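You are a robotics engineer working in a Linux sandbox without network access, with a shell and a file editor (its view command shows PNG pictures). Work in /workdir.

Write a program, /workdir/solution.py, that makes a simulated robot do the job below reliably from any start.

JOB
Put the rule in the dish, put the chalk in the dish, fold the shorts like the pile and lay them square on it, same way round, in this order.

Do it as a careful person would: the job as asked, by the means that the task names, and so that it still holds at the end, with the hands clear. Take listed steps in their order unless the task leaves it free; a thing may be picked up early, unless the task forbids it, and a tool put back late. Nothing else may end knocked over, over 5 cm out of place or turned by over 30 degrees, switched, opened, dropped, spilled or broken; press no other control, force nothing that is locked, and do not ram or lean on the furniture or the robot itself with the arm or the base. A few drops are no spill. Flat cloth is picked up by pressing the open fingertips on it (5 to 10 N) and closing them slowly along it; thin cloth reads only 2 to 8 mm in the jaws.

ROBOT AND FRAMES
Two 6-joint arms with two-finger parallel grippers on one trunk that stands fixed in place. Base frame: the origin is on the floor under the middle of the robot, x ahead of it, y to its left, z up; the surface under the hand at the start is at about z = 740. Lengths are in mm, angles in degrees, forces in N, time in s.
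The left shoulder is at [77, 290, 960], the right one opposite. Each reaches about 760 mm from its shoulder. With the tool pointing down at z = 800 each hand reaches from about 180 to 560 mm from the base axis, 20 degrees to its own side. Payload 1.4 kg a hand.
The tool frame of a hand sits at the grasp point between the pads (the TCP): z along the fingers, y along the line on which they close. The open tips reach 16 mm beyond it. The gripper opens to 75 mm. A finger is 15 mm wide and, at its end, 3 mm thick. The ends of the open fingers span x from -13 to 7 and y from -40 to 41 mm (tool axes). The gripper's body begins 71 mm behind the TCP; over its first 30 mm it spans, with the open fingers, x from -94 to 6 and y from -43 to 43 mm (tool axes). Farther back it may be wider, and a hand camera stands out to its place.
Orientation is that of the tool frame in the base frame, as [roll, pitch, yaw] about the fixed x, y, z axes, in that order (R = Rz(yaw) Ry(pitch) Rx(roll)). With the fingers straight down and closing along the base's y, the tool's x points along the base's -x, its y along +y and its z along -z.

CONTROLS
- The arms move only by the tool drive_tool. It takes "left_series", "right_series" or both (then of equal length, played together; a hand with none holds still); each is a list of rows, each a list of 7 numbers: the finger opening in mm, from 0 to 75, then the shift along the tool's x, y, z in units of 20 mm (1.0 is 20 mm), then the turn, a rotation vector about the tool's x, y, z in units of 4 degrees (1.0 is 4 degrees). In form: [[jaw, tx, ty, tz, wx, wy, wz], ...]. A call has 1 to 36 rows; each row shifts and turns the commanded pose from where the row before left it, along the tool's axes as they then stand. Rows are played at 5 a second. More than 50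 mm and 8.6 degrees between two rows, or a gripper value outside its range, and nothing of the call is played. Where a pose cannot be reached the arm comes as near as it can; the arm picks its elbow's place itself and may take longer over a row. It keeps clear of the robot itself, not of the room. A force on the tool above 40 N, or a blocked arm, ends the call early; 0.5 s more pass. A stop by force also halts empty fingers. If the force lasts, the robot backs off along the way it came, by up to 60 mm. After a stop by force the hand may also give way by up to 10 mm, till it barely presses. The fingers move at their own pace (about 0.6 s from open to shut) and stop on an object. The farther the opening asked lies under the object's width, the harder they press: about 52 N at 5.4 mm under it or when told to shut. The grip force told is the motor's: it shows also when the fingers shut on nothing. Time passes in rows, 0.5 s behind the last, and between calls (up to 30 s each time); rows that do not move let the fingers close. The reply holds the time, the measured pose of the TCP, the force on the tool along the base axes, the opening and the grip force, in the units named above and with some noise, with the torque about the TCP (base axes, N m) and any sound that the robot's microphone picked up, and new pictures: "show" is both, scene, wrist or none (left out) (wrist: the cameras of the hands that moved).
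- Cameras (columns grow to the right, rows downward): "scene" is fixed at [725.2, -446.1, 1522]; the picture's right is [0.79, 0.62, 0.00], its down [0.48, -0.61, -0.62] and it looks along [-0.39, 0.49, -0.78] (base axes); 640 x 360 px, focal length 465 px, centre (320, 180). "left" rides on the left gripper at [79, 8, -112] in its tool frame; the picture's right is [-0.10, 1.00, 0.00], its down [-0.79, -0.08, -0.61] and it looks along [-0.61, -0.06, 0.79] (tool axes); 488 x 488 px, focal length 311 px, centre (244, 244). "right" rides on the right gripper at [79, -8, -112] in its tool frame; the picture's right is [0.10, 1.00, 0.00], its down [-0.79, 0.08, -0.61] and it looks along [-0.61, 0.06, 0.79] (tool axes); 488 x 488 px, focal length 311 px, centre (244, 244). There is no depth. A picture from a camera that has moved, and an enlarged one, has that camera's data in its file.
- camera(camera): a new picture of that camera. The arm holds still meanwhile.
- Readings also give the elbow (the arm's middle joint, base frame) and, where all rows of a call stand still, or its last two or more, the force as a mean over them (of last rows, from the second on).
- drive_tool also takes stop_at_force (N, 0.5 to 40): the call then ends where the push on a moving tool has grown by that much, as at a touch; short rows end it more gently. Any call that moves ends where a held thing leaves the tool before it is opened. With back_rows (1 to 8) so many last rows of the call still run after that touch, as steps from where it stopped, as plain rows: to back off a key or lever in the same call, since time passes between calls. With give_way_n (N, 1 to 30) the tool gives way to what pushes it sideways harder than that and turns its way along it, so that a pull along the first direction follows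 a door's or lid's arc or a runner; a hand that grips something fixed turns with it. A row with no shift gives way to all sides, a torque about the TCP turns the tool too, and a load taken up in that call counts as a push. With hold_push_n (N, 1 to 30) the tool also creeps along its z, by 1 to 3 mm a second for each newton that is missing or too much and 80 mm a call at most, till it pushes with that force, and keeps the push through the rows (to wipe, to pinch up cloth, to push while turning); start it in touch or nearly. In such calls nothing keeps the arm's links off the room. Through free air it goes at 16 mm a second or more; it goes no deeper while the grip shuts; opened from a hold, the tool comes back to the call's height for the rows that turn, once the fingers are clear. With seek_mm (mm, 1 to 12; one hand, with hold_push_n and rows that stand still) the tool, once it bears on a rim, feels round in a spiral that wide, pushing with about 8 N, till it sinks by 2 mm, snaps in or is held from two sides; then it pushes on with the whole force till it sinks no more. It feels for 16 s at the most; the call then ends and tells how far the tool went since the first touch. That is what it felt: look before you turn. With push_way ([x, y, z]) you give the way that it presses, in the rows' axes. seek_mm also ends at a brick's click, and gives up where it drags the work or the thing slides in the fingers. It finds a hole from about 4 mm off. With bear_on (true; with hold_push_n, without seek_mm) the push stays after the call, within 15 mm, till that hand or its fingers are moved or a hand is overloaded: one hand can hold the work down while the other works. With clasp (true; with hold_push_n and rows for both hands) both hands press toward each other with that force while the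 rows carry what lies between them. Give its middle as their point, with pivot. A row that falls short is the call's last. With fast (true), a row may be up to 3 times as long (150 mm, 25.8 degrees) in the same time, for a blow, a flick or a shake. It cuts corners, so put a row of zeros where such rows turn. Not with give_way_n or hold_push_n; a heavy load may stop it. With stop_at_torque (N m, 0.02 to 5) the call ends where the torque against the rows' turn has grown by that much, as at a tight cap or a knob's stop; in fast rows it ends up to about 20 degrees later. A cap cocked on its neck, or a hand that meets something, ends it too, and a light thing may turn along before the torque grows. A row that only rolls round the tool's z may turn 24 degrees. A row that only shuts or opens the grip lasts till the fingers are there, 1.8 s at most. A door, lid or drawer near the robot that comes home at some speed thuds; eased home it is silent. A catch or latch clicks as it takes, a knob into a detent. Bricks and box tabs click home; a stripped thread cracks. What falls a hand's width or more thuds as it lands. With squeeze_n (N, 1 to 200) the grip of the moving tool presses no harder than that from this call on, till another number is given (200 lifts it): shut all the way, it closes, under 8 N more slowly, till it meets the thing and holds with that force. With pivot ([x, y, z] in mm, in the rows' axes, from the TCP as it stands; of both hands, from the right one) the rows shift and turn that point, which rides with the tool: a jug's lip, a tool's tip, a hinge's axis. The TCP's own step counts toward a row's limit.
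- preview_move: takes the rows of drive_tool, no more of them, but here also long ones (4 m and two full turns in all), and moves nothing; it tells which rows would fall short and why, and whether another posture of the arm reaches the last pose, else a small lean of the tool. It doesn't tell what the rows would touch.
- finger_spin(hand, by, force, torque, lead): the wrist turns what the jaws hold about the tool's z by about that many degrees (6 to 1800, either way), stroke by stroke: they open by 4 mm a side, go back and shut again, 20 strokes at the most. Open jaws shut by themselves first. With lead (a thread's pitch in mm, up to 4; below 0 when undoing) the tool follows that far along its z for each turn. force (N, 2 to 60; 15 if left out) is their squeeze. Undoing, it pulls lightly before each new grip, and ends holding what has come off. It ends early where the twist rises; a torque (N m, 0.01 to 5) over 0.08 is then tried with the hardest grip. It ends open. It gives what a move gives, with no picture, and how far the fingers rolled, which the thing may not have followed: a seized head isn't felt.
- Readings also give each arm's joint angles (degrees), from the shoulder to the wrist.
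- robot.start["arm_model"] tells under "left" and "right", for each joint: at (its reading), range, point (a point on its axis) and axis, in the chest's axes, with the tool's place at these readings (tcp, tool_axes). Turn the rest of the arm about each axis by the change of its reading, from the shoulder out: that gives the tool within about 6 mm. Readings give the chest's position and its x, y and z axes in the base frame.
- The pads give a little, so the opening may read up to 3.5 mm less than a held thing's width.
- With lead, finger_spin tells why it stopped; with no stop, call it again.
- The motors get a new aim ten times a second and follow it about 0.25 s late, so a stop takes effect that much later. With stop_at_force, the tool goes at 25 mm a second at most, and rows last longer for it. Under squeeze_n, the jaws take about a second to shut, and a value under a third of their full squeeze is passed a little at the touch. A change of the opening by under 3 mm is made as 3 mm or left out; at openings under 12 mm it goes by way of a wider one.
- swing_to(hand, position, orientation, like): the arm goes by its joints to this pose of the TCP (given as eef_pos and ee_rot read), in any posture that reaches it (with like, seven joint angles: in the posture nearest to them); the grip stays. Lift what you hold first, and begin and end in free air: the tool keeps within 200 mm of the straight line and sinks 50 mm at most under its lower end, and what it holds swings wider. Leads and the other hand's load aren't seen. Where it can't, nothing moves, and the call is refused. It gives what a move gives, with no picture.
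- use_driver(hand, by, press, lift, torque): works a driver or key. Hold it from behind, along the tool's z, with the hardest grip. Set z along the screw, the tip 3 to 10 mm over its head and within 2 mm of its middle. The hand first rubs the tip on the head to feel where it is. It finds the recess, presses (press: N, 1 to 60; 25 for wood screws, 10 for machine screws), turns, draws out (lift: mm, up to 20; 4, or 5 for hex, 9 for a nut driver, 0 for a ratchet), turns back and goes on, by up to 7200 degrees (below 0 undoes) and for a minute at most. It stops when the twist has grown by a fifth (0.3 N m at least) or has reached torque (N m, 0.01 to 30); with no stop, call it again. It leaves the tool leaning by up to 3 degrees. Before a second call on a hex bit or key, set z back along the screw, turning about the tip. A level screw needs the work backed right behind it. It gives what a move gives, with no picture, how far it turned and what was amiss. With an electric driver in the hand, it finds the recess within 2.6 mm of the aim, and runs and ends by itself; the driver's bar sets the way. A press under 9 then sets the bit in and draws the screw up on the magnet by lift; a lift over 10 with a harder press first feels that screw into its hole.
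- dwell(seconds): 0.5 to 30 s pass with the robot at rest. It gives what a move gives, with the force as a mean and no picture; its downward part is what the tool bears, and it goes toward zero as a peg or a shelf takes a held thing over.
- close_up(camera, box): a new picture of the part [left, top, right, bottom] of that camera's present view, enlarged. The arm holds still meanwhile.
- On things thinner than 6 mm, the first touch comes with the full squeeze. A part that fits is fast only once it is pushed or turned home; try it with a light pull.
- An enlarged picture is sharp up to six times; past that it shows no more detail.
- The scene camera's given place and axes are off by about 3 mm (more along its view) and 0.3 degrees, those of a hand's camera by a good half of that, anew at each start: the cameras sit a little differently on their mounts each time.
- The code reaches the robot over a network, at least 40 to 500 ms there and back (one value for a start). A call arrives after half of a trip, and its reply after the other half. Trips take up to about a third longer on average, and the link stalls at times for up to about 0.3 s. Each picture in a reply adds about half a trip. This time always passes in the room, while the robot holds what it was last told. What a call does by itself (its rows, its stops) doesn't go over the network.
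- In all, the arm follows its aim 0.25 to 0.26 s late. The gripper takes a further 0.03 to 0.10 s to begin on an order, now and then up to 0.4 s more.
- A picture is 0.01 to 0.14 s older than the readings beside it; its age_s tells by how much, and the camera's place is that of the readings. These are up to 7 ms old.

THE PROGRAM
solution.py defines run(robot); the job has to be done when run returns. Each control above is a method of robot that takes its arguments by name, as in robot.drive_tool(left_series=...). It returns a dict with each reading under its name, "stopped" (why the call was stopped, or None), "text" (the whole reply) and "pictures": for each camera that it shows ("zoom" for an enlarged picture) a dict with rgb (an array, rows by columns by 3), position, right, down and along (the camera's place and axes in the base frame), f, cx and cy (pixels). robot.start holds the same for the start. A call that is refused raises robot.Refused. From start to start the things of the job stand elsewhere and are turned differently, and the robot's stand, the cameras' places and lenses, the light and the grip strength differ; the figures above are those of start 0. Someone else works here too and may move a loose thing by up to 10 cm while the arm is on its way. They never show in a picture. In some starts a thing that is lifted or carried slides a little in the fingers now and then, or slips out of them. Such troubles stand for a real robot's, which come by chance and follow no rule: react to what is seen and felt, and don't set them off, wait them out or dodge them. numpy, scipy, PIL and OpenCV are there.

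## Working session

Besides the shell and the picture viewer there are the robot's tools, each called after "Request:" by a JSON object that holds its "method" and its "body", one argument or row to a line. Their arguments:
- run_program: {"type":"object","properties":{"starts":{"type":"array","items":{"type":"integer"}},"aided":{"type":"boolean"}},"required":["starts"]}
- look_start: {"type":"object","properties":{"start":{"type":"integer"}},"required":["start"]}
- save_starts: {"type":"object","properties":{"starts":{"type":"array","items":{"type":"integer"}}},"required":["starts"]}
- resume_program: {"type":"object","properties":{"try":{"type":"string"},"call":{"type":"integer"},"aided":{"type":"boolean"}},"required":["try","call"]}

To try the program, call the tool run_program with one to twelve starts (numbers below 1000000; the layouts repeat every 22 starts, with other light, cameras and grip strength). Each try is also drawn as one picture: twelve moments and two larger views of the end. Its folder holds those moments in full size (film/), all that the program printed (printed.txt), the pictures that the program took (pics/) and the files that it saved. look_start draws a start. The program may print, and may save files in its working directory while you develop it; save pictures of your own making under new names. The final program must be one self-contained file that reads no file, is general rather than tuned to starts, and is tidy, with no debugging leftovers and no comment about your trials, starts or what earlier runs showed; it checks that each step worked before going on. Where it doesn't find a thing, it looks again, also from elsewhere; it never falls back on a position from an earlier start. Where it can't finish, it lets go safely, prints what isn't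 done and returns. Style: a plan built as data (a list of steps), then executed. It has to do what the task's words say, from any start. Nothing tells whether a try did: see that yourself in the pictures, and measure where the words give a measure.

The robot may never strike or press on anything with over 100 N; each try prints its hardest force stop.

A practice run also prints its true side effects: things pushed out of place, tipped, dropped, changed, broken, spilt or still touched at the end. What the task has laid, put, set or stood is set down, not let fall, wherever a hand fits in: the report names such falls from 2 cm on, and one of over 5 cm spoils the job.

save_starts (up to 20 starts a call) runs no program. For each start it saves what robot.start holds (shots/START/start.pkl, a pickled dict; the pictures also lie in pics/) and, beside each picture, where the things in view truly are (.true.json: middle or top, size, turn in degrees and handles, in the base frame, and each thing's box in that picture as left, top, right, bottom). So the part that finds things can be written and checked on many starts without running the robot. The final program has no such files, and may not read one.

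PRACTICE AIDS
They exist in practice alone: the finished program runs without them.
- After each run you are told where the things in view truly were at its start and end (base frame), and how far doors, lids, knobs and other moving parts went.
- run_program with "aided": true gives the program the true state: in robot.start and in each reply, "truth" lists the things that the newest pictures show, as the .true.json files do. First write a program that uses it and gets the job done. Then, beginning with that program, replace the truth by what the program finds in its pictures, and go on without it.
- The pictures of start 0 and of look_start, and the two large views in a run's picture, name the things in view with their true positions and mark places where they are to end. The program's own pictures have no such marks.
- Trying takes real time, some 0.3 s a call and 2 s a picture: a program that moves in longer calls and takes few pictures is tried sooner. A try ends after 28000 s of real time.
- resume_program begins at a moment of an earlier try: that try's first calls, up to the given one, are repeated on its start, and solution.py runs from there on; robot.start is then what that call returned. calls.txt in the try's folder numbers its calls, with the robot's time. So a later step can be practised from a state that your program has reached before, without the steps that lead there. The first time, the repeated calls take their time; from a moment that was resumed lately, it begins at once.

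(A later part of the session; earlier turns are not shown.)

```bash
cd /workdir; python3 dev/score.py 050; grep "! call" runs/050_start*/my.txt | cut -c1-200; for d in runs/050_start*; do echo == $d; grep "FIRST\|LAID\|stroke\|Failed\|Error" $d/my.txt | cut -c1-290 | sed 's/| seen/\n       seen/'; done
```

```text
050:0   out waist   7 crease -11 spine -11 hem   5 | size  -4  -6 ang  0.5 margin   8 | under  41 top 809 neck [  6 -11] | S1 [9, 15, -16, 7] S2hem [-85, -313] | [ 1.4 -0.2] 0.2 277 pile F(518.6 -612.2 4.0)
050:2   out waist  12 crease -12 spine  -4 hem  -3 | size   0  -7 ang  1.0 margin   3 | under  28 top 807 neck [ 2 -9] | S1 [16, 11, -14, 2] S2hem [-73, -299] | [3.1 2.3] 0.1 273 pile F(592.6 -579.7 7.0)
050:5   out waist   5 crease   3 spine   2 hem  -1 | size   8   1 ang -3.6 margin  10 | under  34 top 813 neck [  5 -17] | S1 [1, 24, -19, 7] S2hem [-73, -313] | [ 4.2 -5.7] -0.7 273 pile F(610.6 -635.7 8.0)
050:7   out waist   3 crease   0 spine  -4 hem  -3 | size   3  -7 ang -2.6 margin  12 | under  34 top 810 neck [  3 -13] | S1 [12, 12, 0, 23] S2hem [-56, -309] | [4.3 3. ] 0.1 276 pile F(587.5 -657.4 3.0)
050:9   out waist   8 crease  -1 spine   3 hem -13 | size   7 -10 ang  7.3 margin   7 | under  22 top 811 neck [-15   3] | S1 [24, 0, -4, 3] S2hem [-81, -308] | [ 0.5 -5.7] -0.7 275 pile F(618.7 -567.8 6.0)
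050:12  out waist   4 crease  -4 spine  19 hem -22 | size   0  -3 ang  7.8 margin  -4 | under  96 top 807 neck [-22   9] | S1 [3, 33, -10, -17] S2hem [-77, -305] | [-4.1 2.6] 0.8 270 pile F(606.2 -710.2 -18.0) Failed: the shorts do not lie square on the pile
050:15  out waist  -3 crease   7 spine  11 hem -10 | size   4   1 ang -2.5 margin   4 | under  42 top 804 neck [-3 -2] | S1 [7, 24, -6, 18] S2hem [-81, -311] | [0.5 1.2] 0.1 276 pile F(566.2 -635.1 1.0)
050:17  out waist   1 crease  -5 spine  -5 hem -15 | size  -4 -20 ang -1.1 margin   5 | under 103 top 809 neck [  1 -14] | S1 [6, 63, -5, -8] S2hem [-66, -297] | [-3.5 -4.4] -0.7 274 pile F(500.1 -653.0 -3.0)
050:19  out waist   6 crease   4 spine  -5 hem -10 | size  10 -15 ang  5.4 margin   9 | under  19 top 803 neck [-11 -13] | S1 [20, -18, -14, -12] S2hem [-81, -288] | [ 7.8 -0.9] -0.6 277 pile F(525.4 -639.7 2.0)
050:20  out waist   4 crease   9 spine   9 hem   3 | size  13  12 ang -2.5 margin   6 | under  22 top 804 neck [ 4 -5] | S1 [16, 15, -6, 15] S2hem [-54, -311] | [-5. -4.1] -0.7 276 pile F(542.4 -633.7 2.0)
050:21  out waist   8 crease  17 spine  20 hem -10 | size  25  10 ang -4.7 margin  -5 | under  17 top 804 neck [ 8 -6] | S1 [24, 6, -6, 6] S2hem [-84, -311] | [5.5 2.2] -0.2 277 pile F(584.7 -617.0 5.0)
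050:40  out waist  13 crease -14 spine  -8 hem -13 | size  -1 -21 ang  2.5 margin   2 | under  36 top 805 neck [ 4 -8] | S1 [13, 20, -14, 16] S2hem [-71, -295] | [-1.2 -1.6] -0.4 275 pile F(646.3 -457.6 -7.0)
mean [ 5.7 -0.6  2.2 -7.7  5.1 -5.4  0.6  4.8] sd [ 4.2  8.9  9.9  7.6  7.9 10.   4.1  5. ]
runs/050_start12/my.txt:  ! call 312 None ['right hand out of reach, approached as far as the arm can: row 2 (row 2: the arm is stretched; short by 6.0 mm and 0.0 degrees)']
runs/050_start12/my.txt:  ! call 313 None ["right hand out of reach, approached as far as the arm can: row 5 (row 5: the arm can't take that pose from this posture; short by 9.0 mm and 0.0 degrees)"]
runs/050_start17/my.txt:  ! call 79 stopped in row 3 (left hand): the held thing left the tool; the commanded pose is now the measured one []
== runs/050_start0
   need stroke 102 right F(422.3 -326.9 -5.1) [ -1.7 -19.5] ()
FIRST corners [[-267, -284], [-73, -323], [7, -15], [-261, -15]] own [[-79, -281], [-73, -323], [7, -204], [-3, -205], [7, -15]] z [773, 766, 774, 799, 788] top 809.0 
       seen [  9.3 -18.6] -1.5 pile est [ 1.4 -0.2] 0.2 277 pile F(518.6 -612.2 4.0)
   need stroke 256 right F(438.3 -689.5 -45.8) [-8.8 11.5] (1.4879240417727115, np.float64(782.3921581558428), 5, 40)
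FIRST corners [[-267, -285], [-73, -323], [6, -13], [-261, -15]] own [[-79, -281], [-73, -323], [7, -203], [-5, -197], [6, -13]] z [773, 766, 775, 807, 788] top 809.0 
       seen [  8.1 -15.8] -1.1 pile est [ 1.4 -0.2] 0.2 277 pile F(518.6 -612.2 4.0)
   need stroke 274 right F(437.4 -687.5 -45.8) [-7.8  9.5] (1.0646219951717515, np.float64(782.3921581558428), 5, 40)
LAID corners [[-267, -284], [-73, -322], [6, -11], [-261, -14]] own [[-79, -281], [-73, -322], [7, -203], [-6, -193], [6, -11]] z [773, 766, 775, 807, 787] top 809.0 
       seen [  7.  -14.1] -0.7 pile est [ 1.4 -0.2] 0.2 277 pile F(518.6 -612.2 4.0)
== runs/050_start12
   need stroke 119 right F(369.1 -375.9 -4.7) [ -2. -24.] ()
FIRST corners [[-63, -295], [-25, 24], [-275, -21], [-256, -275]] own [[-84, -201], [-63, -295], [3, -158], [-1, -180], [-23, 15]] z [774, 772, 774, 795, 780] top 806.0 
       seen [-21.6  23.9] 9.5 pile est [-4.1  2.6] 0.8 270 pile F(606.2 -710.2 -18.0)
   need stroke 286 right F(488.1 -719.1 -44.4) [  6.8 -15.7] (-9.510312122200911, np.float64(784.659788430918), 5, 40)
FIRST corners [[-63, -295], [-26, 20], [-275, -22], [-256, -275]] own [[-84, -201], [-63, -295], [3, -159], [2, -184], [-23, 12]] z [774, 772, 774, 793, 782] top 806.0 
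       seen [-19.   19.6] 8.8 pile est [-4.1  2.6] 0.8 270 pile F(606.2 -710.2 -18.0)
   need stroke 302 right F(488.8 -722.7 -44.6) [  6.1 -12.1] (-8.83586334075357, np.float64(784.659788430918), 5, 40)
LAID corners [[-63, -295], [-24, 19], [-274, -21], [-256, -275]] own [[-84, -201], [-63, -295], [4, -159], [2, -186], [-22, 9]] z [774, 772, 774, 793, 784] top 807.0 
       seen [-21.2  17.2] 8.5 pile est [-4.1  2.6] 0.8 270 pile F(606.2 -710.2 -18.0)
    raise Failed('the shorts do not lie square on the pile')
<run_path>.Failed: the shorts do not lie square on the pile
== runs/050_start15
LAID corners [[-90, -307], [-3, -2], [-264, 11], [-285, -269]] own [[-94, -265], [-90, -307], [-10, -196], [-20, -190], [-3, -2]] z [773, 774, 777, 800, 784] top 804.0 
       seen [-1.8 -4.1] -2.0 pile est [0.5 1.2] 0.1 276 pile F(566.2 -635.1 1.0)
== runs/050_start17
LAID corners [[-84, -302], [0, -5], [-256, -7], [-273, -251]] own [[-118, -204], [-84, -302], [-1, -183], [-14, -209], [1, -14]] z [774, 773, 774, 795, 789] top 809.0 
       seen [ 1.4 -9.1] -1.0 pile est [-3.5 -4.4] -0.7 274 pile F(500.1 -653.0 -3.0)
== runs/050_start19
FIRST corners [[-276, -302], [-66, -307], [-12, -8], [-276, -32]] own [[-84, -300], [-66, -307], [6, -188], [-3, -212], [-11, -17]] z [774, 773, 773, 788, 793] top 802.0 
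       seen [-10.2  -5.6] 5.4 pile est [ 7.8 -0.9] -0.6 277 pile F(525.4 -639.7 2.0)
   need stroke 258 right F(435.3 -712.0 -47.7) [ 4.3 10.4] (-5.397017970409255, np.float64(783.046800888632), 5, 40)
LAID corners [[-274, -301], [-66, -307], [-12, -5], [-282, -38]] own [[-84, -300], [-66, -307], [6, -188], [-5, -209], [-11, -13]] z [774, 773, 774, 792, 790] top 803.0 
       seen [-5.4 -9. ] 3.8 pile est [ 7.8 -0.9] -0.6 277 pile F(525.4 -639.7 2.0)
== runs/050_start2
LAID corners [[-266, -278], [-62, -314], [3, -5], [-259, -4]] own [[-66, -286], [-62, -314], [12, -189], [-7, -199], [2, -9]] z [773, 778, 773, 801, 792] top 807.0 
       seen [ 4.9 -6.3] 1.2 pile est [3.1 2.3] 0.1 273 pile F(592.6 -579.7 7.0)
== runs/050_start20
LAID corners [[-88, -320], [4, -5], [-243, 9], [-287, -253]] own [[-102, -302], [-88, -320], [-2, -201], [-7, -193], [4, -5]] z [774, 780, 776, 796, 780] top 804.0 
       seen [ 7.5 -5.1] -1.2 pile est [-5.  -4.1] -0.7 276 pile F(542.4 -633.7 2.0)
== runs/050_start21
FIRST corners [[-96, -307], [7, -5], [-247, 20], [-295, -247]] own [[-112, -298], [-96, -307], [-5, -195], [-12, -193], [7, -5]] z [773, 786, 776, 799, 790] top 801.0 
       seen [ 9.3 -9.9] -4.3 pile est [5.5 2.2] -0.2 277 pile F(584.7 -617.0 5.0)
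   need stroke 253 right F(505.5 -679.2 -40.4) [-5.4 -1.8] (4.271695550213588, np.float64(781.9584222617686), 5, 40)
FIRST corners [[-96, -307], [8, -6], [-247, 21], [-295, -247]] own [[-112, -299], [-96, -307], [-5, -195], [-12, -195], [8, -6]] z [773, 786, 776, 798, 789] top 804.0 
       seen [ 11.3 -12.6] -4.6 pile est [5.5 2.2] -0.2 277 pile F(584.7 -617.0 5.0)
   need stroke 270 right F(507.3 -681.1 -40.4) [-7.2  0.1] (4.649795644027811, np.float64(781.9584222617686), 5, 40)
LAID corners [[-96, -307], [8, -6], [-246, 20], [-295, -247]] own [[-112, -299], [-96, -307], [-4, -196], [-12, -196], [8, -6]] z [773, 786, 776, 797, 788] top 804.0 
       seen [ 11.7 -12.6] -4.7 pile est [5.5 2.2] -0.2 277 pile F(584.7 -617.0 5.0)
== runs/050_start40
   need stroke 104 left F(439.6 -29.7 -5.3) [-76.9   7.2] ()
   need stroke 191 left F(558.6 -117.9 -8.3) [ 24.  163.3] ()
LAID corners [[-49, -304], [4, -8], [-264, -19], [-263, -278]] own [[-68, -273], [-49, -304], [13, -198], [-4, -197], [4, -8]] z [773, 767, 771, 794, 788] top 805.0 
       seen [-0.1 -7.5] 1.9 pile est [-1.2 -1.6] -0.4 275 pile F(646.3 -457.6 -7.0)
== runs/050_start5
LAID corners [[-281, -270], [-86, -316], [5, -17], [-254, 2]] own [[-89, -282], [-86, -316], [-5, -205], [-22, -206], [5, -17]] z [773, 772, 776, 798, 791] top 813.0 
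       seen [  3.8 -13.1] -2.4 pile est [ 4.2 -5.7] -0.7 273 pile F(610.6 -635.7 8.0)
== runs/050_start7
   need stroke 113 right F(370.8 -374.6 -4.7) [ -1.2 -14.5] ()
LAID corners [[-278, -270], [-80, -314], [3, -13], [-263, -4]] own [[-96, -284], [-80, -314], [-8, -203], [-15, -199], [3, -13]] z [773, 772, 776, 796, 788] top 810.0 
       seen [ 4.3 -7.6] -1.6 pile est [4.3 3. ] 0.1 276 pile F(587.5 -657.4 3.0)
== runs/050_start9
FIRST corners [[-265, -292], [-56, -304], [-16, 5], [-279, -31]] own [[-78, -298], [-56, -304], [8, -179], [2, -189], [-16, 5]] z [773, 773, 773, 792, 790] top 810.0 
       seen [-19.5   3.6] 6.7 pile est [ 0.5 -5.7] -0.7 275 pile F(618.7 -567.8 6.0)
   need stroke 238 right F(518.6 -645.2 -37.0) [12.1  4.3] (-6.728461082676548, np.float64(782.189605143247), 5, 40)
FIRST corners [[-265, -292], [-56, -304], [-15, 3], [-277, -31]] own [[-78, -298], [-56, -304], [8, -179], [3, -192], [-15, 3]] z [773, 773, 773, 789, 789] top 811.0 
       seen [-14.9   3.2] 6.7 pile est [ 0.5 -5.7] -0.7 275 pile F(618.7 -567.8 6.0)
   need stroke 256 right F(523.1 -645.2 -36.7) [7.6 4.2] (-6.668594086802946, np.float64(782.189605143247), 5, 40)
LAID corners [[-265, -292], [-56, -304], [-15, 3], [-277, -31]] own [[-78, -298], [-56, -304], [8, -179], [3, -192], [-15, 3]] z [773, 773, 773, 789, 789] top 811.0 
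       seen [-16.4   3.4] 6.9 pile est [ 0.5 -5.7] -0.7 275 pile F(618.7 -567.8 6.0)
```

```bash
cd /workdir && ls src dev | head -100 && wc -l src/*.py && cat src/a_head.py src/b_arm.py
```

```text
dev:
F.npy
ct.py
devlib.py
e1.py
e10.py
e11.py
e12.py
e13.py
e14.py
e15.py
e16.py
e17.py
e18.py
e19.py
e2.py
e20.py
e21.py
e22.py
e23.py
e24.py
e25.py
e3.py
e4.py
e5.py
e6.py
e7.py
e8.py
e9.py
fin.py
kin.py
layouts.pkl
lib.py
mk.sh
off.py
ol.py
ortho.py
outline.npy
outline2.npy
p1.py
poses.pkl
poses2.pkl
pv.py
r1.py
s1.py
s2.py
score.py
sheet.py
src_037
src_039
src_040
src_041
src_042
src_049
sum.sh
t1.py
t10.py
t11.py
t12.py
t13.py
t14.py
t15.py
t16.py
t17.py
t18.py
t19.py
t2.py
t20.py
t21.py
t22.py
t23.py
t24.py
t25.py
t26.py
t27.py
t3.py
t30.py
t31.py
t32.py
t33.py
t34.py
t35.py
t36.py
t37.py
t38.py
t39.py
t4.py
t40.py
t41.py
t42.py
t5.py
t6.py
t7.py
t8.py
t9.py
tl.py
tow2.py
towdata.py
towfit.py
tows.pkl
  124 src/a_head.py
  175 src/b_arm.py
  252 src/c_vision.py
  110 src/d_hands.py
  188 src/e_things.py
  227 src/f_cloth.py
  139 src/g_pile.py
   43 src/h_plan.py
 1258 total
"""Puts the rule and the chalk in the dish, folds the shorts like the pile and lays them on it.

Lengths are in mm. Angles of hands and things are in degrees, joint angles in radians. All
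poses are true poses in the base frame: the arms' joint offsets are found first, from pictures.
"""
from collections import namedtuple
from itertools import product

import cv2
import numpy as np
from scipy.ndimage import gaussian_filter1d
from scipy.optimize import least_squares, minimize
from scipy.spatial import cKDTree
from scipy.spatial.transform import Rotation

TABLE = 740.                   # height of the table top
WORKSPACE = np.array([[120., -1100.], [960., 520.]])
PLATE = (180., 885.)           # the robot's mounting plate, with a margin: below this x and this z
FINGER = 16.                   # how far the fingertips reach beyond the TCP
UP = np.array([0., 0., 1.])
SIDES = ('left', 'right')

Pose = namedtuple('Pose', 'tip axes jaw')
Thing = namedtuple('Thing', 'name hues length width height')

RULE = Thing('rule', (38, 62), 125., 16., 22.)
CHALK = Thing('chalk', (200, 245), 75., 22., 22.)
DISH = Thing('dish', (0, 34), 170., 120., 28.)
CLOTH_HUES = (62, 125)
DISH_FLOOR = 4.                # above the table
GRIP_HEIGHT = 6.               # of the fingertips above a small thing's foot
FINGER_ROOM = 34.              # that a finger needs between the shorts and the dish
TOW_ROOM = 500.                # that a tow needs between the spine of the shorts and that of the pile
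TOW_REACH = 695.               # how far from its foot an arm can hold cloth with the hand leaning out
TRAILER_LENGTH = 238.          # towed shorts follow the grip like a trailer of this length,
TRAILER_SKEW = 8.5             # which runs straight when pulled by this much off their diagonal,
TRAILER_CLIMB = -8.            # and turns by this much as it climbs the pile
HEM_CLEARANCE = -45.           # the grip crosses the pile's spine this near its end, so the hems miss that corner
EDGE_BITES = [(56, 44)] * 3 + [(66, 56)] * 2      # jaw opening, and cloth within it
FOLDING_PLACE = (445, -28), -5     # with the crotch here and so turned, both hands reach both sides of the fold
CARRY_HEIGHT = 45.             # by which a small thing is lifted

# Poses in free air, as fingertip x, y, z and yaw, pitch, roll. The survey's bend each joint both ways.
PARKED = dict(left=(290, 300, 1000, 0, 12, 0), right=(270, -600, 980, -50, 12, 0))
SURVEY = dict(
    left=[(290, 30, 1040, 25, -35, -45), (260, 10, 1070, 50, -15, -30), (290, -40, 1070, -65, 25, 30),
          (310, 20, 840, -50, 40, -30), (430, -40, 920, -145, -35, 35), (560, 70, 870, -115, 30, 40),
          (450, 110, 1060, -130, 5, 25), (300, 250, 990, -95, 30, 25)],
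    right=[(280, -360, 950, -10, 0, 20), (260, -20, 880, -5, 5, -15), (250, -160, 940, 110, -35, -35),
           (520, -210, 870, 90, 5, 0), (410, -380, 940, 90, -25, -25), (510, -380, 1060, 95, 10, -30),
           (500, -220, 980, -80, 0, 15), (350, -260, 960, -115, -20, 40)])


class Failed(Exception):
    """A step that cannot be finished."""


# ---------------------------------------------------------------- geometry

def wrap(angle, full=360.):
    return (angle + full / 2) % full - full / 2


def heading(vector):
    return np.degrees(np.arctan2(vector[1], vector[0]))


def norm(vectors):
    return np.linalg.norm(vectors, axis=-1)


def raised(points, z):
    """Points of the plan at height z."""
    points = np.asarray(points, float)
    return np.concatenate([points, np.broadcast_to(z, points.shape[:-1])[..., None]], -1)


def tool_axes(yaw, pitch=0., roll=0.):
    """Fingers down and closing across yaw; pitch leans the tips along yaw, roll to its left."""
    angles = np.stack(np.broadcast_arrays(yaw, roll, np.negative(pitch)), -1)
    return Rotation.from_euler('ZXY', angles, degrees=True).as_matrix() @ np.diag([-1., 1., -1.])


def backed(pose, back=0., up=0., jaw=None):
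    """A pose drawn back along the fingers and raised."""
    return Pose(pose.tip - back * pose.axes[:, 2] + up * UP, pose.axes, jaw)


def chain(screws, amounts):
    """The rigid motion (turn, shift) of a chain of joints, and where its screws then lie."""
    turn, shift, moved = np.eye(3), np.zeros(3), []
    for screw, amount in zip(screws, amounts):
        axis, slide = screw[:3], screw[3:]
        moved.append(np.r_[turn @ axis, turn @ slide + np.cross(shift, turn @ axis)])
        step = Rotation.from_rotvec(axis * amount).as_matrix()
        shift = shift + turn @ ((np.eye(3) - step) @ np.cross(axis, slide) if axis.any() else slide * amount)
        turn = turn @ step
    return turn, shift, np.array(moved)


def free_screws(centre):
    """Three slides and three turns about a point."""
    return np.block([[np.zeros((3, 3)), np.eye(3)], [np.eye(3), np.cross(centre, np.eye(3))]])


class Frame:
    """A place and a direction on the table: u runs along the direction, v to its left."""

    def __init__(self, origin, angle):
        self.origin, self.angle = np.array(origin, float), float(angle)
        self.u = np.array([np.cos(np.radians(angle)), np.sin(np.radians(angle))])
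        self.v = np.array([-self.u[1], self.u[0]])
        self.axes = np.array([self.u, self.v])

    def world(self, points):
        return self.origin + np.asarray(points, float) @ self.axes

    def local(self, points):
        return (np.asarray(points, float)[..., :2] - self.origin) @ self.axes.T

    def moved(self, u=0., v=0., turn=0.):
        return Frame(self.world([u, v]), self.angle + turn)


# ---------------------------------------------------------------- arms

class Arm:
    """Kinematics and state of one arm.

    Its error is what the readings leave out: a shift and turn of its foot, an offset of each
    joint, and a shift and turn of its camera. The joints also sag under the hand's weight.
    """

    spread = np.r_[7, 4, 2, np.radians([.4, 1.2, .6, .1, 1.2, .3, 2, 1.7, 2]), [1.5] * 3, np.radians([.2] * 3)]
    jitter = np.r_[[.8] * 3, np.radians([.12] * 3)]
    softness = np.radians([0, .23, -.32, .96, .79, 1.74]) / 300      # per mm of lever
    camera, gaze = np.array([79., 0., -128.]), np.array([-.39, 0., .92])      # from the tips, tool axes
    hull = np.array([[106, y, -138] for y in (-25, 25)] + [[-44, y, -216] for y in (-45, 45)]
                    + [[x, y, -87] for x in (-94, 6) for y in (-43, 43)], float)

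    def __init__(self, start, side):
        model = start['arm_model'][side]
        real = norm(model['axis']) > .5
        chest = UP * round(start['chest position'][2])
        axis = np.array(model['axis'])[real]
        axis /= norm(axis)[:, None]
        point = np.array(model['point'])[real] + chest
        self.side, self.error = side, np.zeros(18)
        self.limits = np.radians(model['range'])[real]
        self.foot, self.screws = free_screws(point[0]), np.c_[axis, np.cross(point, axis)]
        self.home_joints = np.radians(model['at'])[real]
        self.home_axes = Rotation.from_matrix(np.transpose(model['tool_axes'])).as_matrix()
        self.home_tip = model['tcp'] + chest + FINGER * self.home_axes[:, 2]

        wrist = point[5] + axis[5] * (axis[5] @ (point[4] - point[5]))
        self.wrist = self.home_axes.T @ (wrist - self.home_tip)
        self.base, self.knots = point[0, :2], point[1:4]
        self.shoulder = norm(point[1, :2] - self.base), point[1, 2]
        self.links = norm(np.diff([point[1], point[2], point[3], wrist], axis=0))
        fingers = self.home_axes[:, 2]
        self.senses = np.sign([axis[0, 2], 1, 1, 1, axis[4] @ np.cross(fingers, axis[1]), axis[5] @ fingers])
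        self.zeros = np.zeros(6)
        self.zeros = self.home_joints - self.inverse(self.home_tip, self.home_axes)[0]
        self.read(start)
        self.command = self.joints

    def read(self, reply):
        axes = Rotation.from_euler('xyz', reply[self.side + '_ee_rot'], degrees=True).as_matrix()
        self.joints = self.inverse(reply[self.side + '_eef_pos'] + FINGER * axes[:, 2], axes)[0]
        self.width = reply[self.side + '_gripper_width']
        self.load = reply[self.side + '_ft_force'][2]

    def forward(self, joints):
        turn, shift, _ = chain(self.screws, joints - self.home_joints)
        return turn @ self.home_tip + shift, turn @ self.home_axes

    def inverse(self, tip, axes):
        """Joint angles for (stacked) poses, and how many mm of stretch the arm has left."""
        wrist = tip + axes @ self.wrist
        swivel = np.arctan2(wrist[..., 1] - self.base[1], wrist[..., 0] - self.base[0])
        out = np.stack([np.cos(swivel), np.sin(swivel), 0 * swivel], -1)
        fingers = axes[..., 2]
        pitch = np.arctan2((fingers * out).sum(-1), -fingers[..., 2])
        swing = np.arcsin(np.clip((fingers * np.cross(UP, out)).sum(-1), -1, 1))
        hinge = out * np.cos(pitch)[..., None] + UP * np.sin(pitch)[..., None]
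        roll = np.arctan2((axes[..., 1] * hinge).sum(-1), -(axes[..., 0] * hinge).sum(-1))
        upper, fore, hand = self.links
        ahead = norm(wrist[..., :2] - self.base) - self.shoulder[0] - hand * np.sin(pitch)
        above = wrist[..., 2] - self.shoulder[1] + hand * np.cos(pitch)
        span = np.hypot(ahead, above)
        elbow = np.arccos(np.clip((span ** 2 - upper ** 2 - fore ** 2) / (2 * upper * fore), -1, 1))
        lean = np.arctan2(ahead, above) - np.arctan2(fore * np.sin(elbow), upper + fore * np.cos(elbow))
        joints = np.stack([swivel, lean, elbow, np.pi - pitch - lean - elbow, swing, roll], -1)
        return wrap(joints * self.senses + self.zeros, 2 * np.pi), upper + fore - span

    def solve(self, tip, axes):
        """The readings at which the hand truly has this pose, and the room (mm or degrees) to a limit."""
        turn, shift, _ = chain(self.foot, self.error[:6])
        joints, stretch = self.inverse((tip - shift) @ turn, turn.T @ axes)
        joints = joints - self.error[6:12]
        room = np.degrees(np.minimum(joints - self.limits[:, 0], self.limits[:, 1] - joints))
        return joints, np.minimum(room.min(-1), stretch)

    def sag(self, joints):
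        turn, shift, screws = chain(self.screws, joints - self.home_joints)
        return -self.softness * (np.cross(screws[:, :3], turn @ self.home_tip + shift) + screws[:, 3:])[:, 2]

    def true(self, joints):
        """The pose that the hand truly has at these readings."""
        turn, shift, _ = chain(self.foot, self.error[:6])
        tip, axes = self.forward(joints + self.error[6:12] + self.sag(joints))
        return Pose(turn @ tip + shift, turn @ axes, None)

    def rebase(self, shift):
        """Notes that the commanded pose lies elsewhere than was thought."""
        tip, axes = self.forward(self.command)
        self.command = self.inverse(tip + shift, axes)[0]

    def camera_chain(self, place):
        """The screws through which the error moves the camera as it now stands, and their sag."""
        turn, shift, screws = chain(self.screws, self.joints - self.home_joints)
        axes = (turn @ self.home_axes).T
        mount = np.block([[np.zeros((3, 3)), axes], [axes, np.cross(place, axes)]])
        return np.r_[self.foot, screws, mount], np.r_[np.zeros(6), self.sag(self.joints), np.zeros(6)]

    def lean(self, tip, yaw, pitch=0., roll=0., level=1., room=8., floor=TABLE + 18):
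        """The pitch and roll nearest to the given ones with which the hand gets to tip, or None.

        level is how much more the roll counts than the pitch; the hand's body stays above floor.
        """
        pitches, rolls = (grid.ravel() for grid in np.meshgrid(pitch + np.arange(-60, 61, 2.),
                                                               roll + np.arange(-60, 61, 2.)))
        axes = tool_axes(yaw, pitches, rolls)
        x, _, z = (tip + self.hull @ axes.transpose(0, 2, 1)).T
        fits = (self.solve(tip, axes)[1] > room) & (z > np.where(x < PLATE[0], PLATE[1], floor)).all(0)
        strain = np.maximum(25 - self.inverse(tip, axes)[1], 0)      # a straight arm misreads its forces
        best = np.where(fits, (pitches - pitch) ** 2 + level * (rolls - roll) ** 2 + strain ** 2 / 2, np.inf).argmin()
        return (pitches[best], rolls[best]) if fits.any() else None

    def reach(self, tip, yaw, pitch=0., roll=0., jaw=None, short=0, **terms):
        """A pose at tip that leans as nearly as asked. If need be, it stays short of tip by up to that much."""
        inward = raised(Frame(self.base, heading(self.base - tip[:2])).u, 0)
        for by in range(0, short + 1, 5):
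            lean = self.lean(tip + by * inward, yaw, pitch, roll, **terms)
            if lean:
                return Pose(tip + by * inward, tool_axes(yaw, *lean), jaw)
        raise Failed(f'the {self.side} hand cannot reach {tip.round()}')

    def aim(self, target, place, other):
        """A pose in free air, clear of the other arm, whose camera looks at target from near place, or None."""
        yaws, pitches, rolls, scales = (grid.ravel() for grid in np.meshgrid(
            np.arange(-180, 180, 10.), np.arange(-45, 46, 7.5), np.arange(-45, 46, 7.5), [.8, 1., 1.25, 1.6]))
        axes = tool_axes(yaws, pitches, rolls)
        cameras = target - axes @ self.gaze * (norm(place - target) * scales)[:, None]
        tips = cameras - axes @ self.camera
        joints, room = self.solve(tips, axes)
        parts = np.stack([tips, cameras, tips + axes @ self.wrist])
        free = ((room > 12) & (parts[..., 2] > TABLE + 120).all(0) & (parts[..., 0] > PLATE[0] + 30).all(0)
                & (cKDTree(other.balls()[:, :3]).query(parts)[0] > 170).all(0))
        best = np.where(free, norm(cameras - place) + 12 * norm(joints - self.joints), np.inf).argmin()
        return Pose(tips[best], axes[best], 75.) if free.any() else None

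    def balls(self):
        """Spheres (x, y, z, radius) that roughly cover the arm as it now stands."""
        knots = [turn @ point + shift for count, point in enumerate(self.knots, 1)
                 for turn, shift, _ in [chain(self.screws[:count], self.joints - self.home_joints)]]
        tip, axes = self.forward(self.joints)
        knots += [tip + axes @ self.wrist, tip + axes @ [-44, 0, -150]]
        limbs = raised(np.linspace(knots[:-1], knots[1:], 9).reshape(-1, 3), 48.)
        back = np.tile(np.linspace(0, 110, 16), 2)
        radii, signs = 5 + .2 * back, np.repeat([1, -1], 16)
        fingers = np.c_[-.08 * back, signs * (self.width / 2 + radii - 4), -back, radii]
        hand = np.r_[fingers, [[-12, y, -105, 30] for y in range(-45, 46, 15)]]
        return np.r_[limbs, np.c_[tip + hand[:, :3] @ axes.T, hand[:, 3]]]

    def between(self, first, last, count, by_joints):
        """The joint readings along a way in count equal parts, both ends included."""
        parts = np.linspace(0, 1, count + 1)[:, None]
        if by_joints:
            way = self.solve(*first[:2])[0] * (1 - parts) + self.solve(*last[:2])[0] * parts
        else:
            turn = Rotation.from_matrix(first.axes.T @ last.axes).as_rotvec()
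            axes = first.axes @ Rotation.from_rotvec(turn * parts).as_matrix()
            way = self.solve(first.tip * (1 - parts) + last.tip * parts, axes)[0]
        way = way - self.sag(way[0]) * (1 - parts) - self.sag(way[-1]) * parts
        return np.clip(way, self.limits[:, 0] + .02, self.limits[:, 1] - .02)

    def steps(self, way):
        """The shifts (mm) and turns (degrees) of the TCP, in its own axes, along joint readings."""
        tips, axes = map(np.array, zip(*map(self.forward, way)))
        shifts = np.einsum('nji,nj->ni', axes[:-1], np.diff(tips - FINGER * axes[..., 2], axis=0))
        return shifts, Rotation.from_matrix(axes[:-1].transpose(0, 2, 1) @ axes[1:]).as_rotvec(degrees=True)

    def count(self, first, last, step, by_joints):
        """How many rows of at most step mm a way takes."""
        shifts, turns = self.steps(self.between(first, last, 12, by_joints))
        return int(12 * max(norm(shifts).max() / step, norm(turns).max() / 7)) + 1
```

```bash
cd /workdir && cat src/f_cloth.py
```

```text
# ---------------------------------------------------------------- folding

# A place of the left side seam, how far the hand is turned there, and where that part of the shorts lies.
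Grip = namedtuple('Grip', 'along yaw frame')


def pinch(hands, side, force, highest):
    """Presses the open fingertips on cloth, unless they land on something higher, and closes them along it."""
    hands.touch(side, force)
    if hands.pose(side).tip[2] > highest:
        return False
    hands.grip(side, 0, 5, squeeze_n=20, **hands.pressing(side, force))
    return hands.holds(side)


def carry(hands, stations, step):
    """Moves hands that hold cloth through stations (a pose for each), and makes sure that they still do."""
    sides = list(stations[0])
    for pace in (step, step / 2, step / 2):
        stopped = hands.move({side: [station[side] for station in stations] for side in sides}, pace)
        if not all(hands.holds(side, .3) for side in sides):
            raise Failed('the cloth has slipped out of the fingers')
        if not stopped:
            return
        gaps = [sum(norm(station[side].tip - hands.pose(side).tip) for side in sides) for station in stations]
        stations = stations[np.argmin(gaps):]
    raise Failed('the cloth is held back')


def stroke(hands, side, start, shift, turn=0., level=TABLE, force=8, jaw=75):
    """Slides and turns cloth that lies on this level, by pressing open fingertips on it at the frame start."""
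    pose = hands.arms[side].reach(raised(start.origin, level + 18), start.angle, 0, jaw=jaw, level=20.)
    hands.travel(**{side: backed(pose, 30, 60)})
    hands.settle(**{side: pose})
    goal = hands.pose(side).tip[:2] + shift
    hands.touch(side, force)
    axes = Rotation.from_euler('z', turn, degrees=True).as_matrix() @ hands.aimed(side).axes
    for _ in range(4):
        rest = goal - hands.pose(side).tip[:2]
        if rest @ shift < 3 * norm(shift):
            break
        hands.move({side: [Pose(hands.aimed(side).tip + raised(rest, 0), axes, None)]}, 6.,
                   **hands.pressing(side, force))
    hands.move({side: [Pose(hands.pose(side).tip + 10 * UP, axes, None)]}, 15.)
    hands.withdraw(side)


def seam_place(job, side, inset=0.):
    """The frame at the place of the left side seam that a hand is to take, or that far within."""
    along, yaw, frame = job.grips[side]
    return frame.moved(along, job.shorts.side(along), yaw).moved(v=-inset)


def locate_grip(job, side, sights, off):
    """Fits a grip to its corner of the shorts, which is off by about that much, and keeps it in the hand's reach."""
    shorts, frame = job.shorts, job.grips[side].frame
    best = dict(left=shorts.hem + 55, right=shorts.waist - 72)[side]
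    near = norm(shorts.points - [best, shorts.side(best)]) < 150
    frame = track(sights, frame, [(shorts.points[near], shorts.normals[near])], TABLE + 4, first_gate=off + 15,
                  trust=(off, off, off / 6))[0]
    for along, yaw in product(np.arange(best, 0, -4 * np.sign(best)), (0, 10, 20)):
        job.grips[side] = Grip(along, yaw, frame)
        place = seam_place(job, side, 10)
        lean = job.hands.arms[side].lean(raised(place.origin, TABLE + 18), place.angle, 30, -2,
                                         level=30., floor=TABLE + 28)
        if lean and lean[1] <= 0:
            return


def gap_to_dish(job):
    """How far the dish stands from the place of the left hand."""
    corners = np.array([[1, 1], [1, -1], [-1, -1], [-1, 1]]) * [DISH.length / 2, DISH.width / 2]
    rim = job.places[DISH].world(np.linspace(corners, np.roll(corners, 1, 0), 40).reshape(-1, 2))
    rim = seam_place(job, 'left').local(rim)
    return rim[np.abs(rim[:, 0]) < 25, 1].min(initial=np.inf)


def make_room(job):
    """Finds the shorts anew, and slides them till both hands can get at their left side seam."""
    hands, shorts = job.hands, job.shorts
    for _ in range(7):
        hands.park(*SIDES)
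        sights = look_at_corners(hands, job.frame.world(shorts.points))
        job.frame = track(sights, job.frame, [(shorts.points, shorts.normals)], TABLE + 4, first_gate=110)[0]
        job.places[DISH] = spot(sights, DISH) or job.places[DISH]
        for side in SIDES:
            job.grips[side] = Grip(0., 0., job.frame)
            locate_grip(job, side, sights, 30.)
        too_far, gap = shorts.waist - 112 - job.grips['right'].along, gap_to_dish(job)
        if too_far > 0:
            stroke(hands, 'left', job.frame.moved(-30, 75), -min(.6 * too_far + 10, 80) * job.frame.u)
        elif gap < FINGER_ROOM:
            stroke(hands, 'right', job.frame.moved(10, -70), (gap - FINGER_ROOM - 12) * job.frame.v)
        else:
            return
    raise Failed('the hands find no room at the side of the shorts')


def take_edge(job, side, pitch):
    """Pinches up the left side seam. Tells how much cloth there is between the grip and the middle line."""
    hands = job.hands
    for opening, depth in EDGE_BITES:
        def above():
            place = seam_place(job, side, depth - opening / 2)
            return hands.arms[side].reach(raised(place.origin, TABLE + 18), place.angle, pitch, -2, opening,
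                                          level=30., floor=TABLE + 28)

        hands.travel(**{side: backed(above(), 30, 70, 75)})
        locate_grip(job, side, hands.look(side), 12.)
        hands.settle(**{side: above()})
        if pinch(hands, side, 7, TABLE + 14):
            hands.move({side: [backed(hands.aimed(side), 0, 25)]}, rest=2)
            if hands.holds(side, 1.5):
                return job.shorts.side(job.grips[side].along) - depth
        hands.grip(side, opening)
        hands.withdraw(side)
    raise Failed(f'the {side} hand gets no hold of the shorts')


def fold_lengthwise(job):
    """Lays the left half over the right half, by its side seam."""
    hands, shorts = job.hands, job.shorts
    span = {side: take_edge(job, side, pitch) for side, pitch in zip(SIDES, (-5, 30))}
    slack = dict(left=(-8, 9, 0), right=(12, 0, 0))

    def grips(frame, places, left_roll, *right_lean):
        """The poses of both hands, at places (shift along the seam, v, height) in a frame."""
        tips = {side: raised(frame.world([job.grips[side].along + u, v]), TABLE + height)
                for side, (u, v, height) in places.items()}
        return {side: hands.arms[side].reach(tips[side], frame.angle + yaw, pitch, roll, short=100)
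                for side, (yaw, pitch, roll) in zip(SIDES, ((0, 2, left_roll), right_lean))}

    def lifted(out, up, slope):
        """Both grips in one plane of that slope, the left one at these parts of its span."""
        way = np.array([0, np.cos(np.radians(slope)), np.sin(np.radians(slope))])
        return {side: span['left'] * np.array([0, out, up]) - (span['left'] - span[side]) * way for side in SIDES}

    def over(part):
        """That part of the way from above the middle line down to the right side seam."""
        arc = (1 + .4 * part * (1 - part)) * np.array([0, -part, 1 - part])
        return {side: (span[side] - 8) * arc + part * np.array(slack[side]) + 20 * UP for side in SIDES}

    # Lifting the seam slides the shorts to the left, where the left hand can follow them down again.
    # The right hand is turned outward meanwhile, so that the seam cannot catch on its camera.
    goal = Frame(*FOLDING_PLACE)
    midway = Frame((job.frame.origin + goal.origin) / 2, (job.frame.angle + goal.angle) / 2)
    carry(hands, [grips(job.frame, lifted(1, .36, 20), -10, 18, 30, 0),
                  grips(midway, lifted(.85, .71, 45), -35, 24, 30, 0),
                  grips(goal, lifted(.63, .95, 62), -50, 28, 30, 0)], 30.)
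    carry(hands, [grips(goal, over(part), -65, 28, 30, -5) for part in (0, .25, .5)], 25.)
    job.frame = track(hands.look(*SIDES, 'scene'), goal, [shorts.right_half()], TABLE + 4, first_gate=70)[0]
    carry(hands, [grips(job.frame, over(.75), -64, 24, 32, -15), grips(job.frame, over(1), -62, 20, 36, -25)], 15.)
    landing = grips(job.frame, over(1), -62, job.grips['right'].yaw + 4, 40, -25)
    hands.settle(**landing)

    # The strip that was in the jaws stands up: the open fingers stroke it outward and flat.
    opened = {side: Pose(raised(pose.tip[:2], TABLE + 26 + 15 * abs(pose.axes[2, 1])), pose.axes, 30)
              for side, pose in landing.items()}
    hands.settle(**opened)
    hands.move({side: [pose._replace(tip=pose.tip + raised(-out * job.frame.v, up)) for out, up in ((70, 0), (80, 30))]
                for side, pose in opened.items()}, 12.)
    hands.withdraw(*SIDES)
    hands.park(*SIDES)


def locate_halved(job):
    """Finds where the halved shorts lie, and makes sure that they are halved."""
    hands, shorts = job.hands, job.shorts
    sights = []
    for side, target, offset in (('right', [-120, -260], [60, 0]), ('right', [220, -170], [-120, -20]),
                                 ('left', [180, -20], [-100, 20]), ('left', [-100, -40], [40, 20])):
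        sights += hands.look_at(side, raised(job.frame.world(target), TABLE), raised(offset @ job.frame.axes, 340))
        if target[0] * (side == 'right' or -1) > 0:
            hands.park(side)
    job.frame = track(sights, job.frame, [shorts.right_half()], TABLE + 4, first_gate=90)[0]
    outline = next((job.frame.local(patch) for patch in patches(sights, TABLE + 8)
                    if job.frame.local(patch.mean(0))[1] > -shorts.width), np.zeros((1, 2)))
    box = np.array([outline.min(0), outline.max(0)])
    if np.abs(box - [[shorts.hem, -shorts.width], [shorts.waist, 0]]).max() > 50:
        raise Failed('the shorts do not lie folded in half')


def make_way(job):
    """Slides the halved shorts away from the pile, if they lie too near it to be towed onto it."""
    lack = TOW_ROOM + job.frame.local(job.pile.frame.origin)[1]
    if lack > 0:
        stroke(job.hands, 'left', job.frame.moved(120, -60), (lack + 50) * job.frame.v)
        job.hands.park('left')
        job.frame = job.frame.moved(0, .75 * (lack + 50), (lack + 50) / 10)
        locate_halved(job)


def fold_across(job):
    """Lifts the halved shorts by the crease till the legs hang, and lays them back on their legs."""
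    hands, shorts, frame = job.hands, job.shorts, job.frame
    crease = shorts.waist - job.pile.length + TUNE['crease']
    legs = crease - shorts.hem
    places = dict(left=(crease + TUNE['skew'], -40), right=(crease - TUNE['skew'], 30 - shorts.side(crease)))
    pitch = dict(left=32, right=12)

    def grips(ahead, height, roll, jaw=None):
        return {side: hands.arms[side].reach(raised(frame.moved(u=ahead).world(places[side]), TABLE + height),
                                             frame.angle - 87, pitch[side], roll, jaw, level=1 + 20 * (roll == 0))
                for side in SIDES}

    hands.travel(**grips(0, 90, 0, 75))
    hands.settle(**grips(0, 28, 0))
    for side in SIDES:
        for _ in range(3):
            if pinch(hands, side, 12, TABLE + 30):
                break
            hands.grip(side, 75)
            hands.settle(**{side: grips(0, 28, 0)[side]})
        else:
            raise Failed(f'the {side} hand gets no hold of the crease')
    carry(hands, [grips(ahead * legs, height * legs, roll)
                  for ahead, height, roll in ((.14, .3, 10), (.54, .7, 40), (.92, 1.06, 65))], 20.)
    carry(hands, [grips(ahead * legs, height * legs, roll)
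                  for ahead, height, roll in ((.92, .93, 65), (.7, .75, 65), (.44, .5, 60), (.09, .14, 55))], 15.)
    hands.move(dict(left=[backed(hands.aimed('left'), 0, 5, 40)]), rest=3)
    hands.withdraw('left')
    # A first short pull takes up the slack for the tow.
    pose = hands.aimed('right')
    carry(hands, [dict(right=pose._replace(tip=pose.tip + raised([-20, -20] @ frame.axes, 0)))], 15.)
    job.frame = frame.moved(shorts.waist - 25, -20)
```

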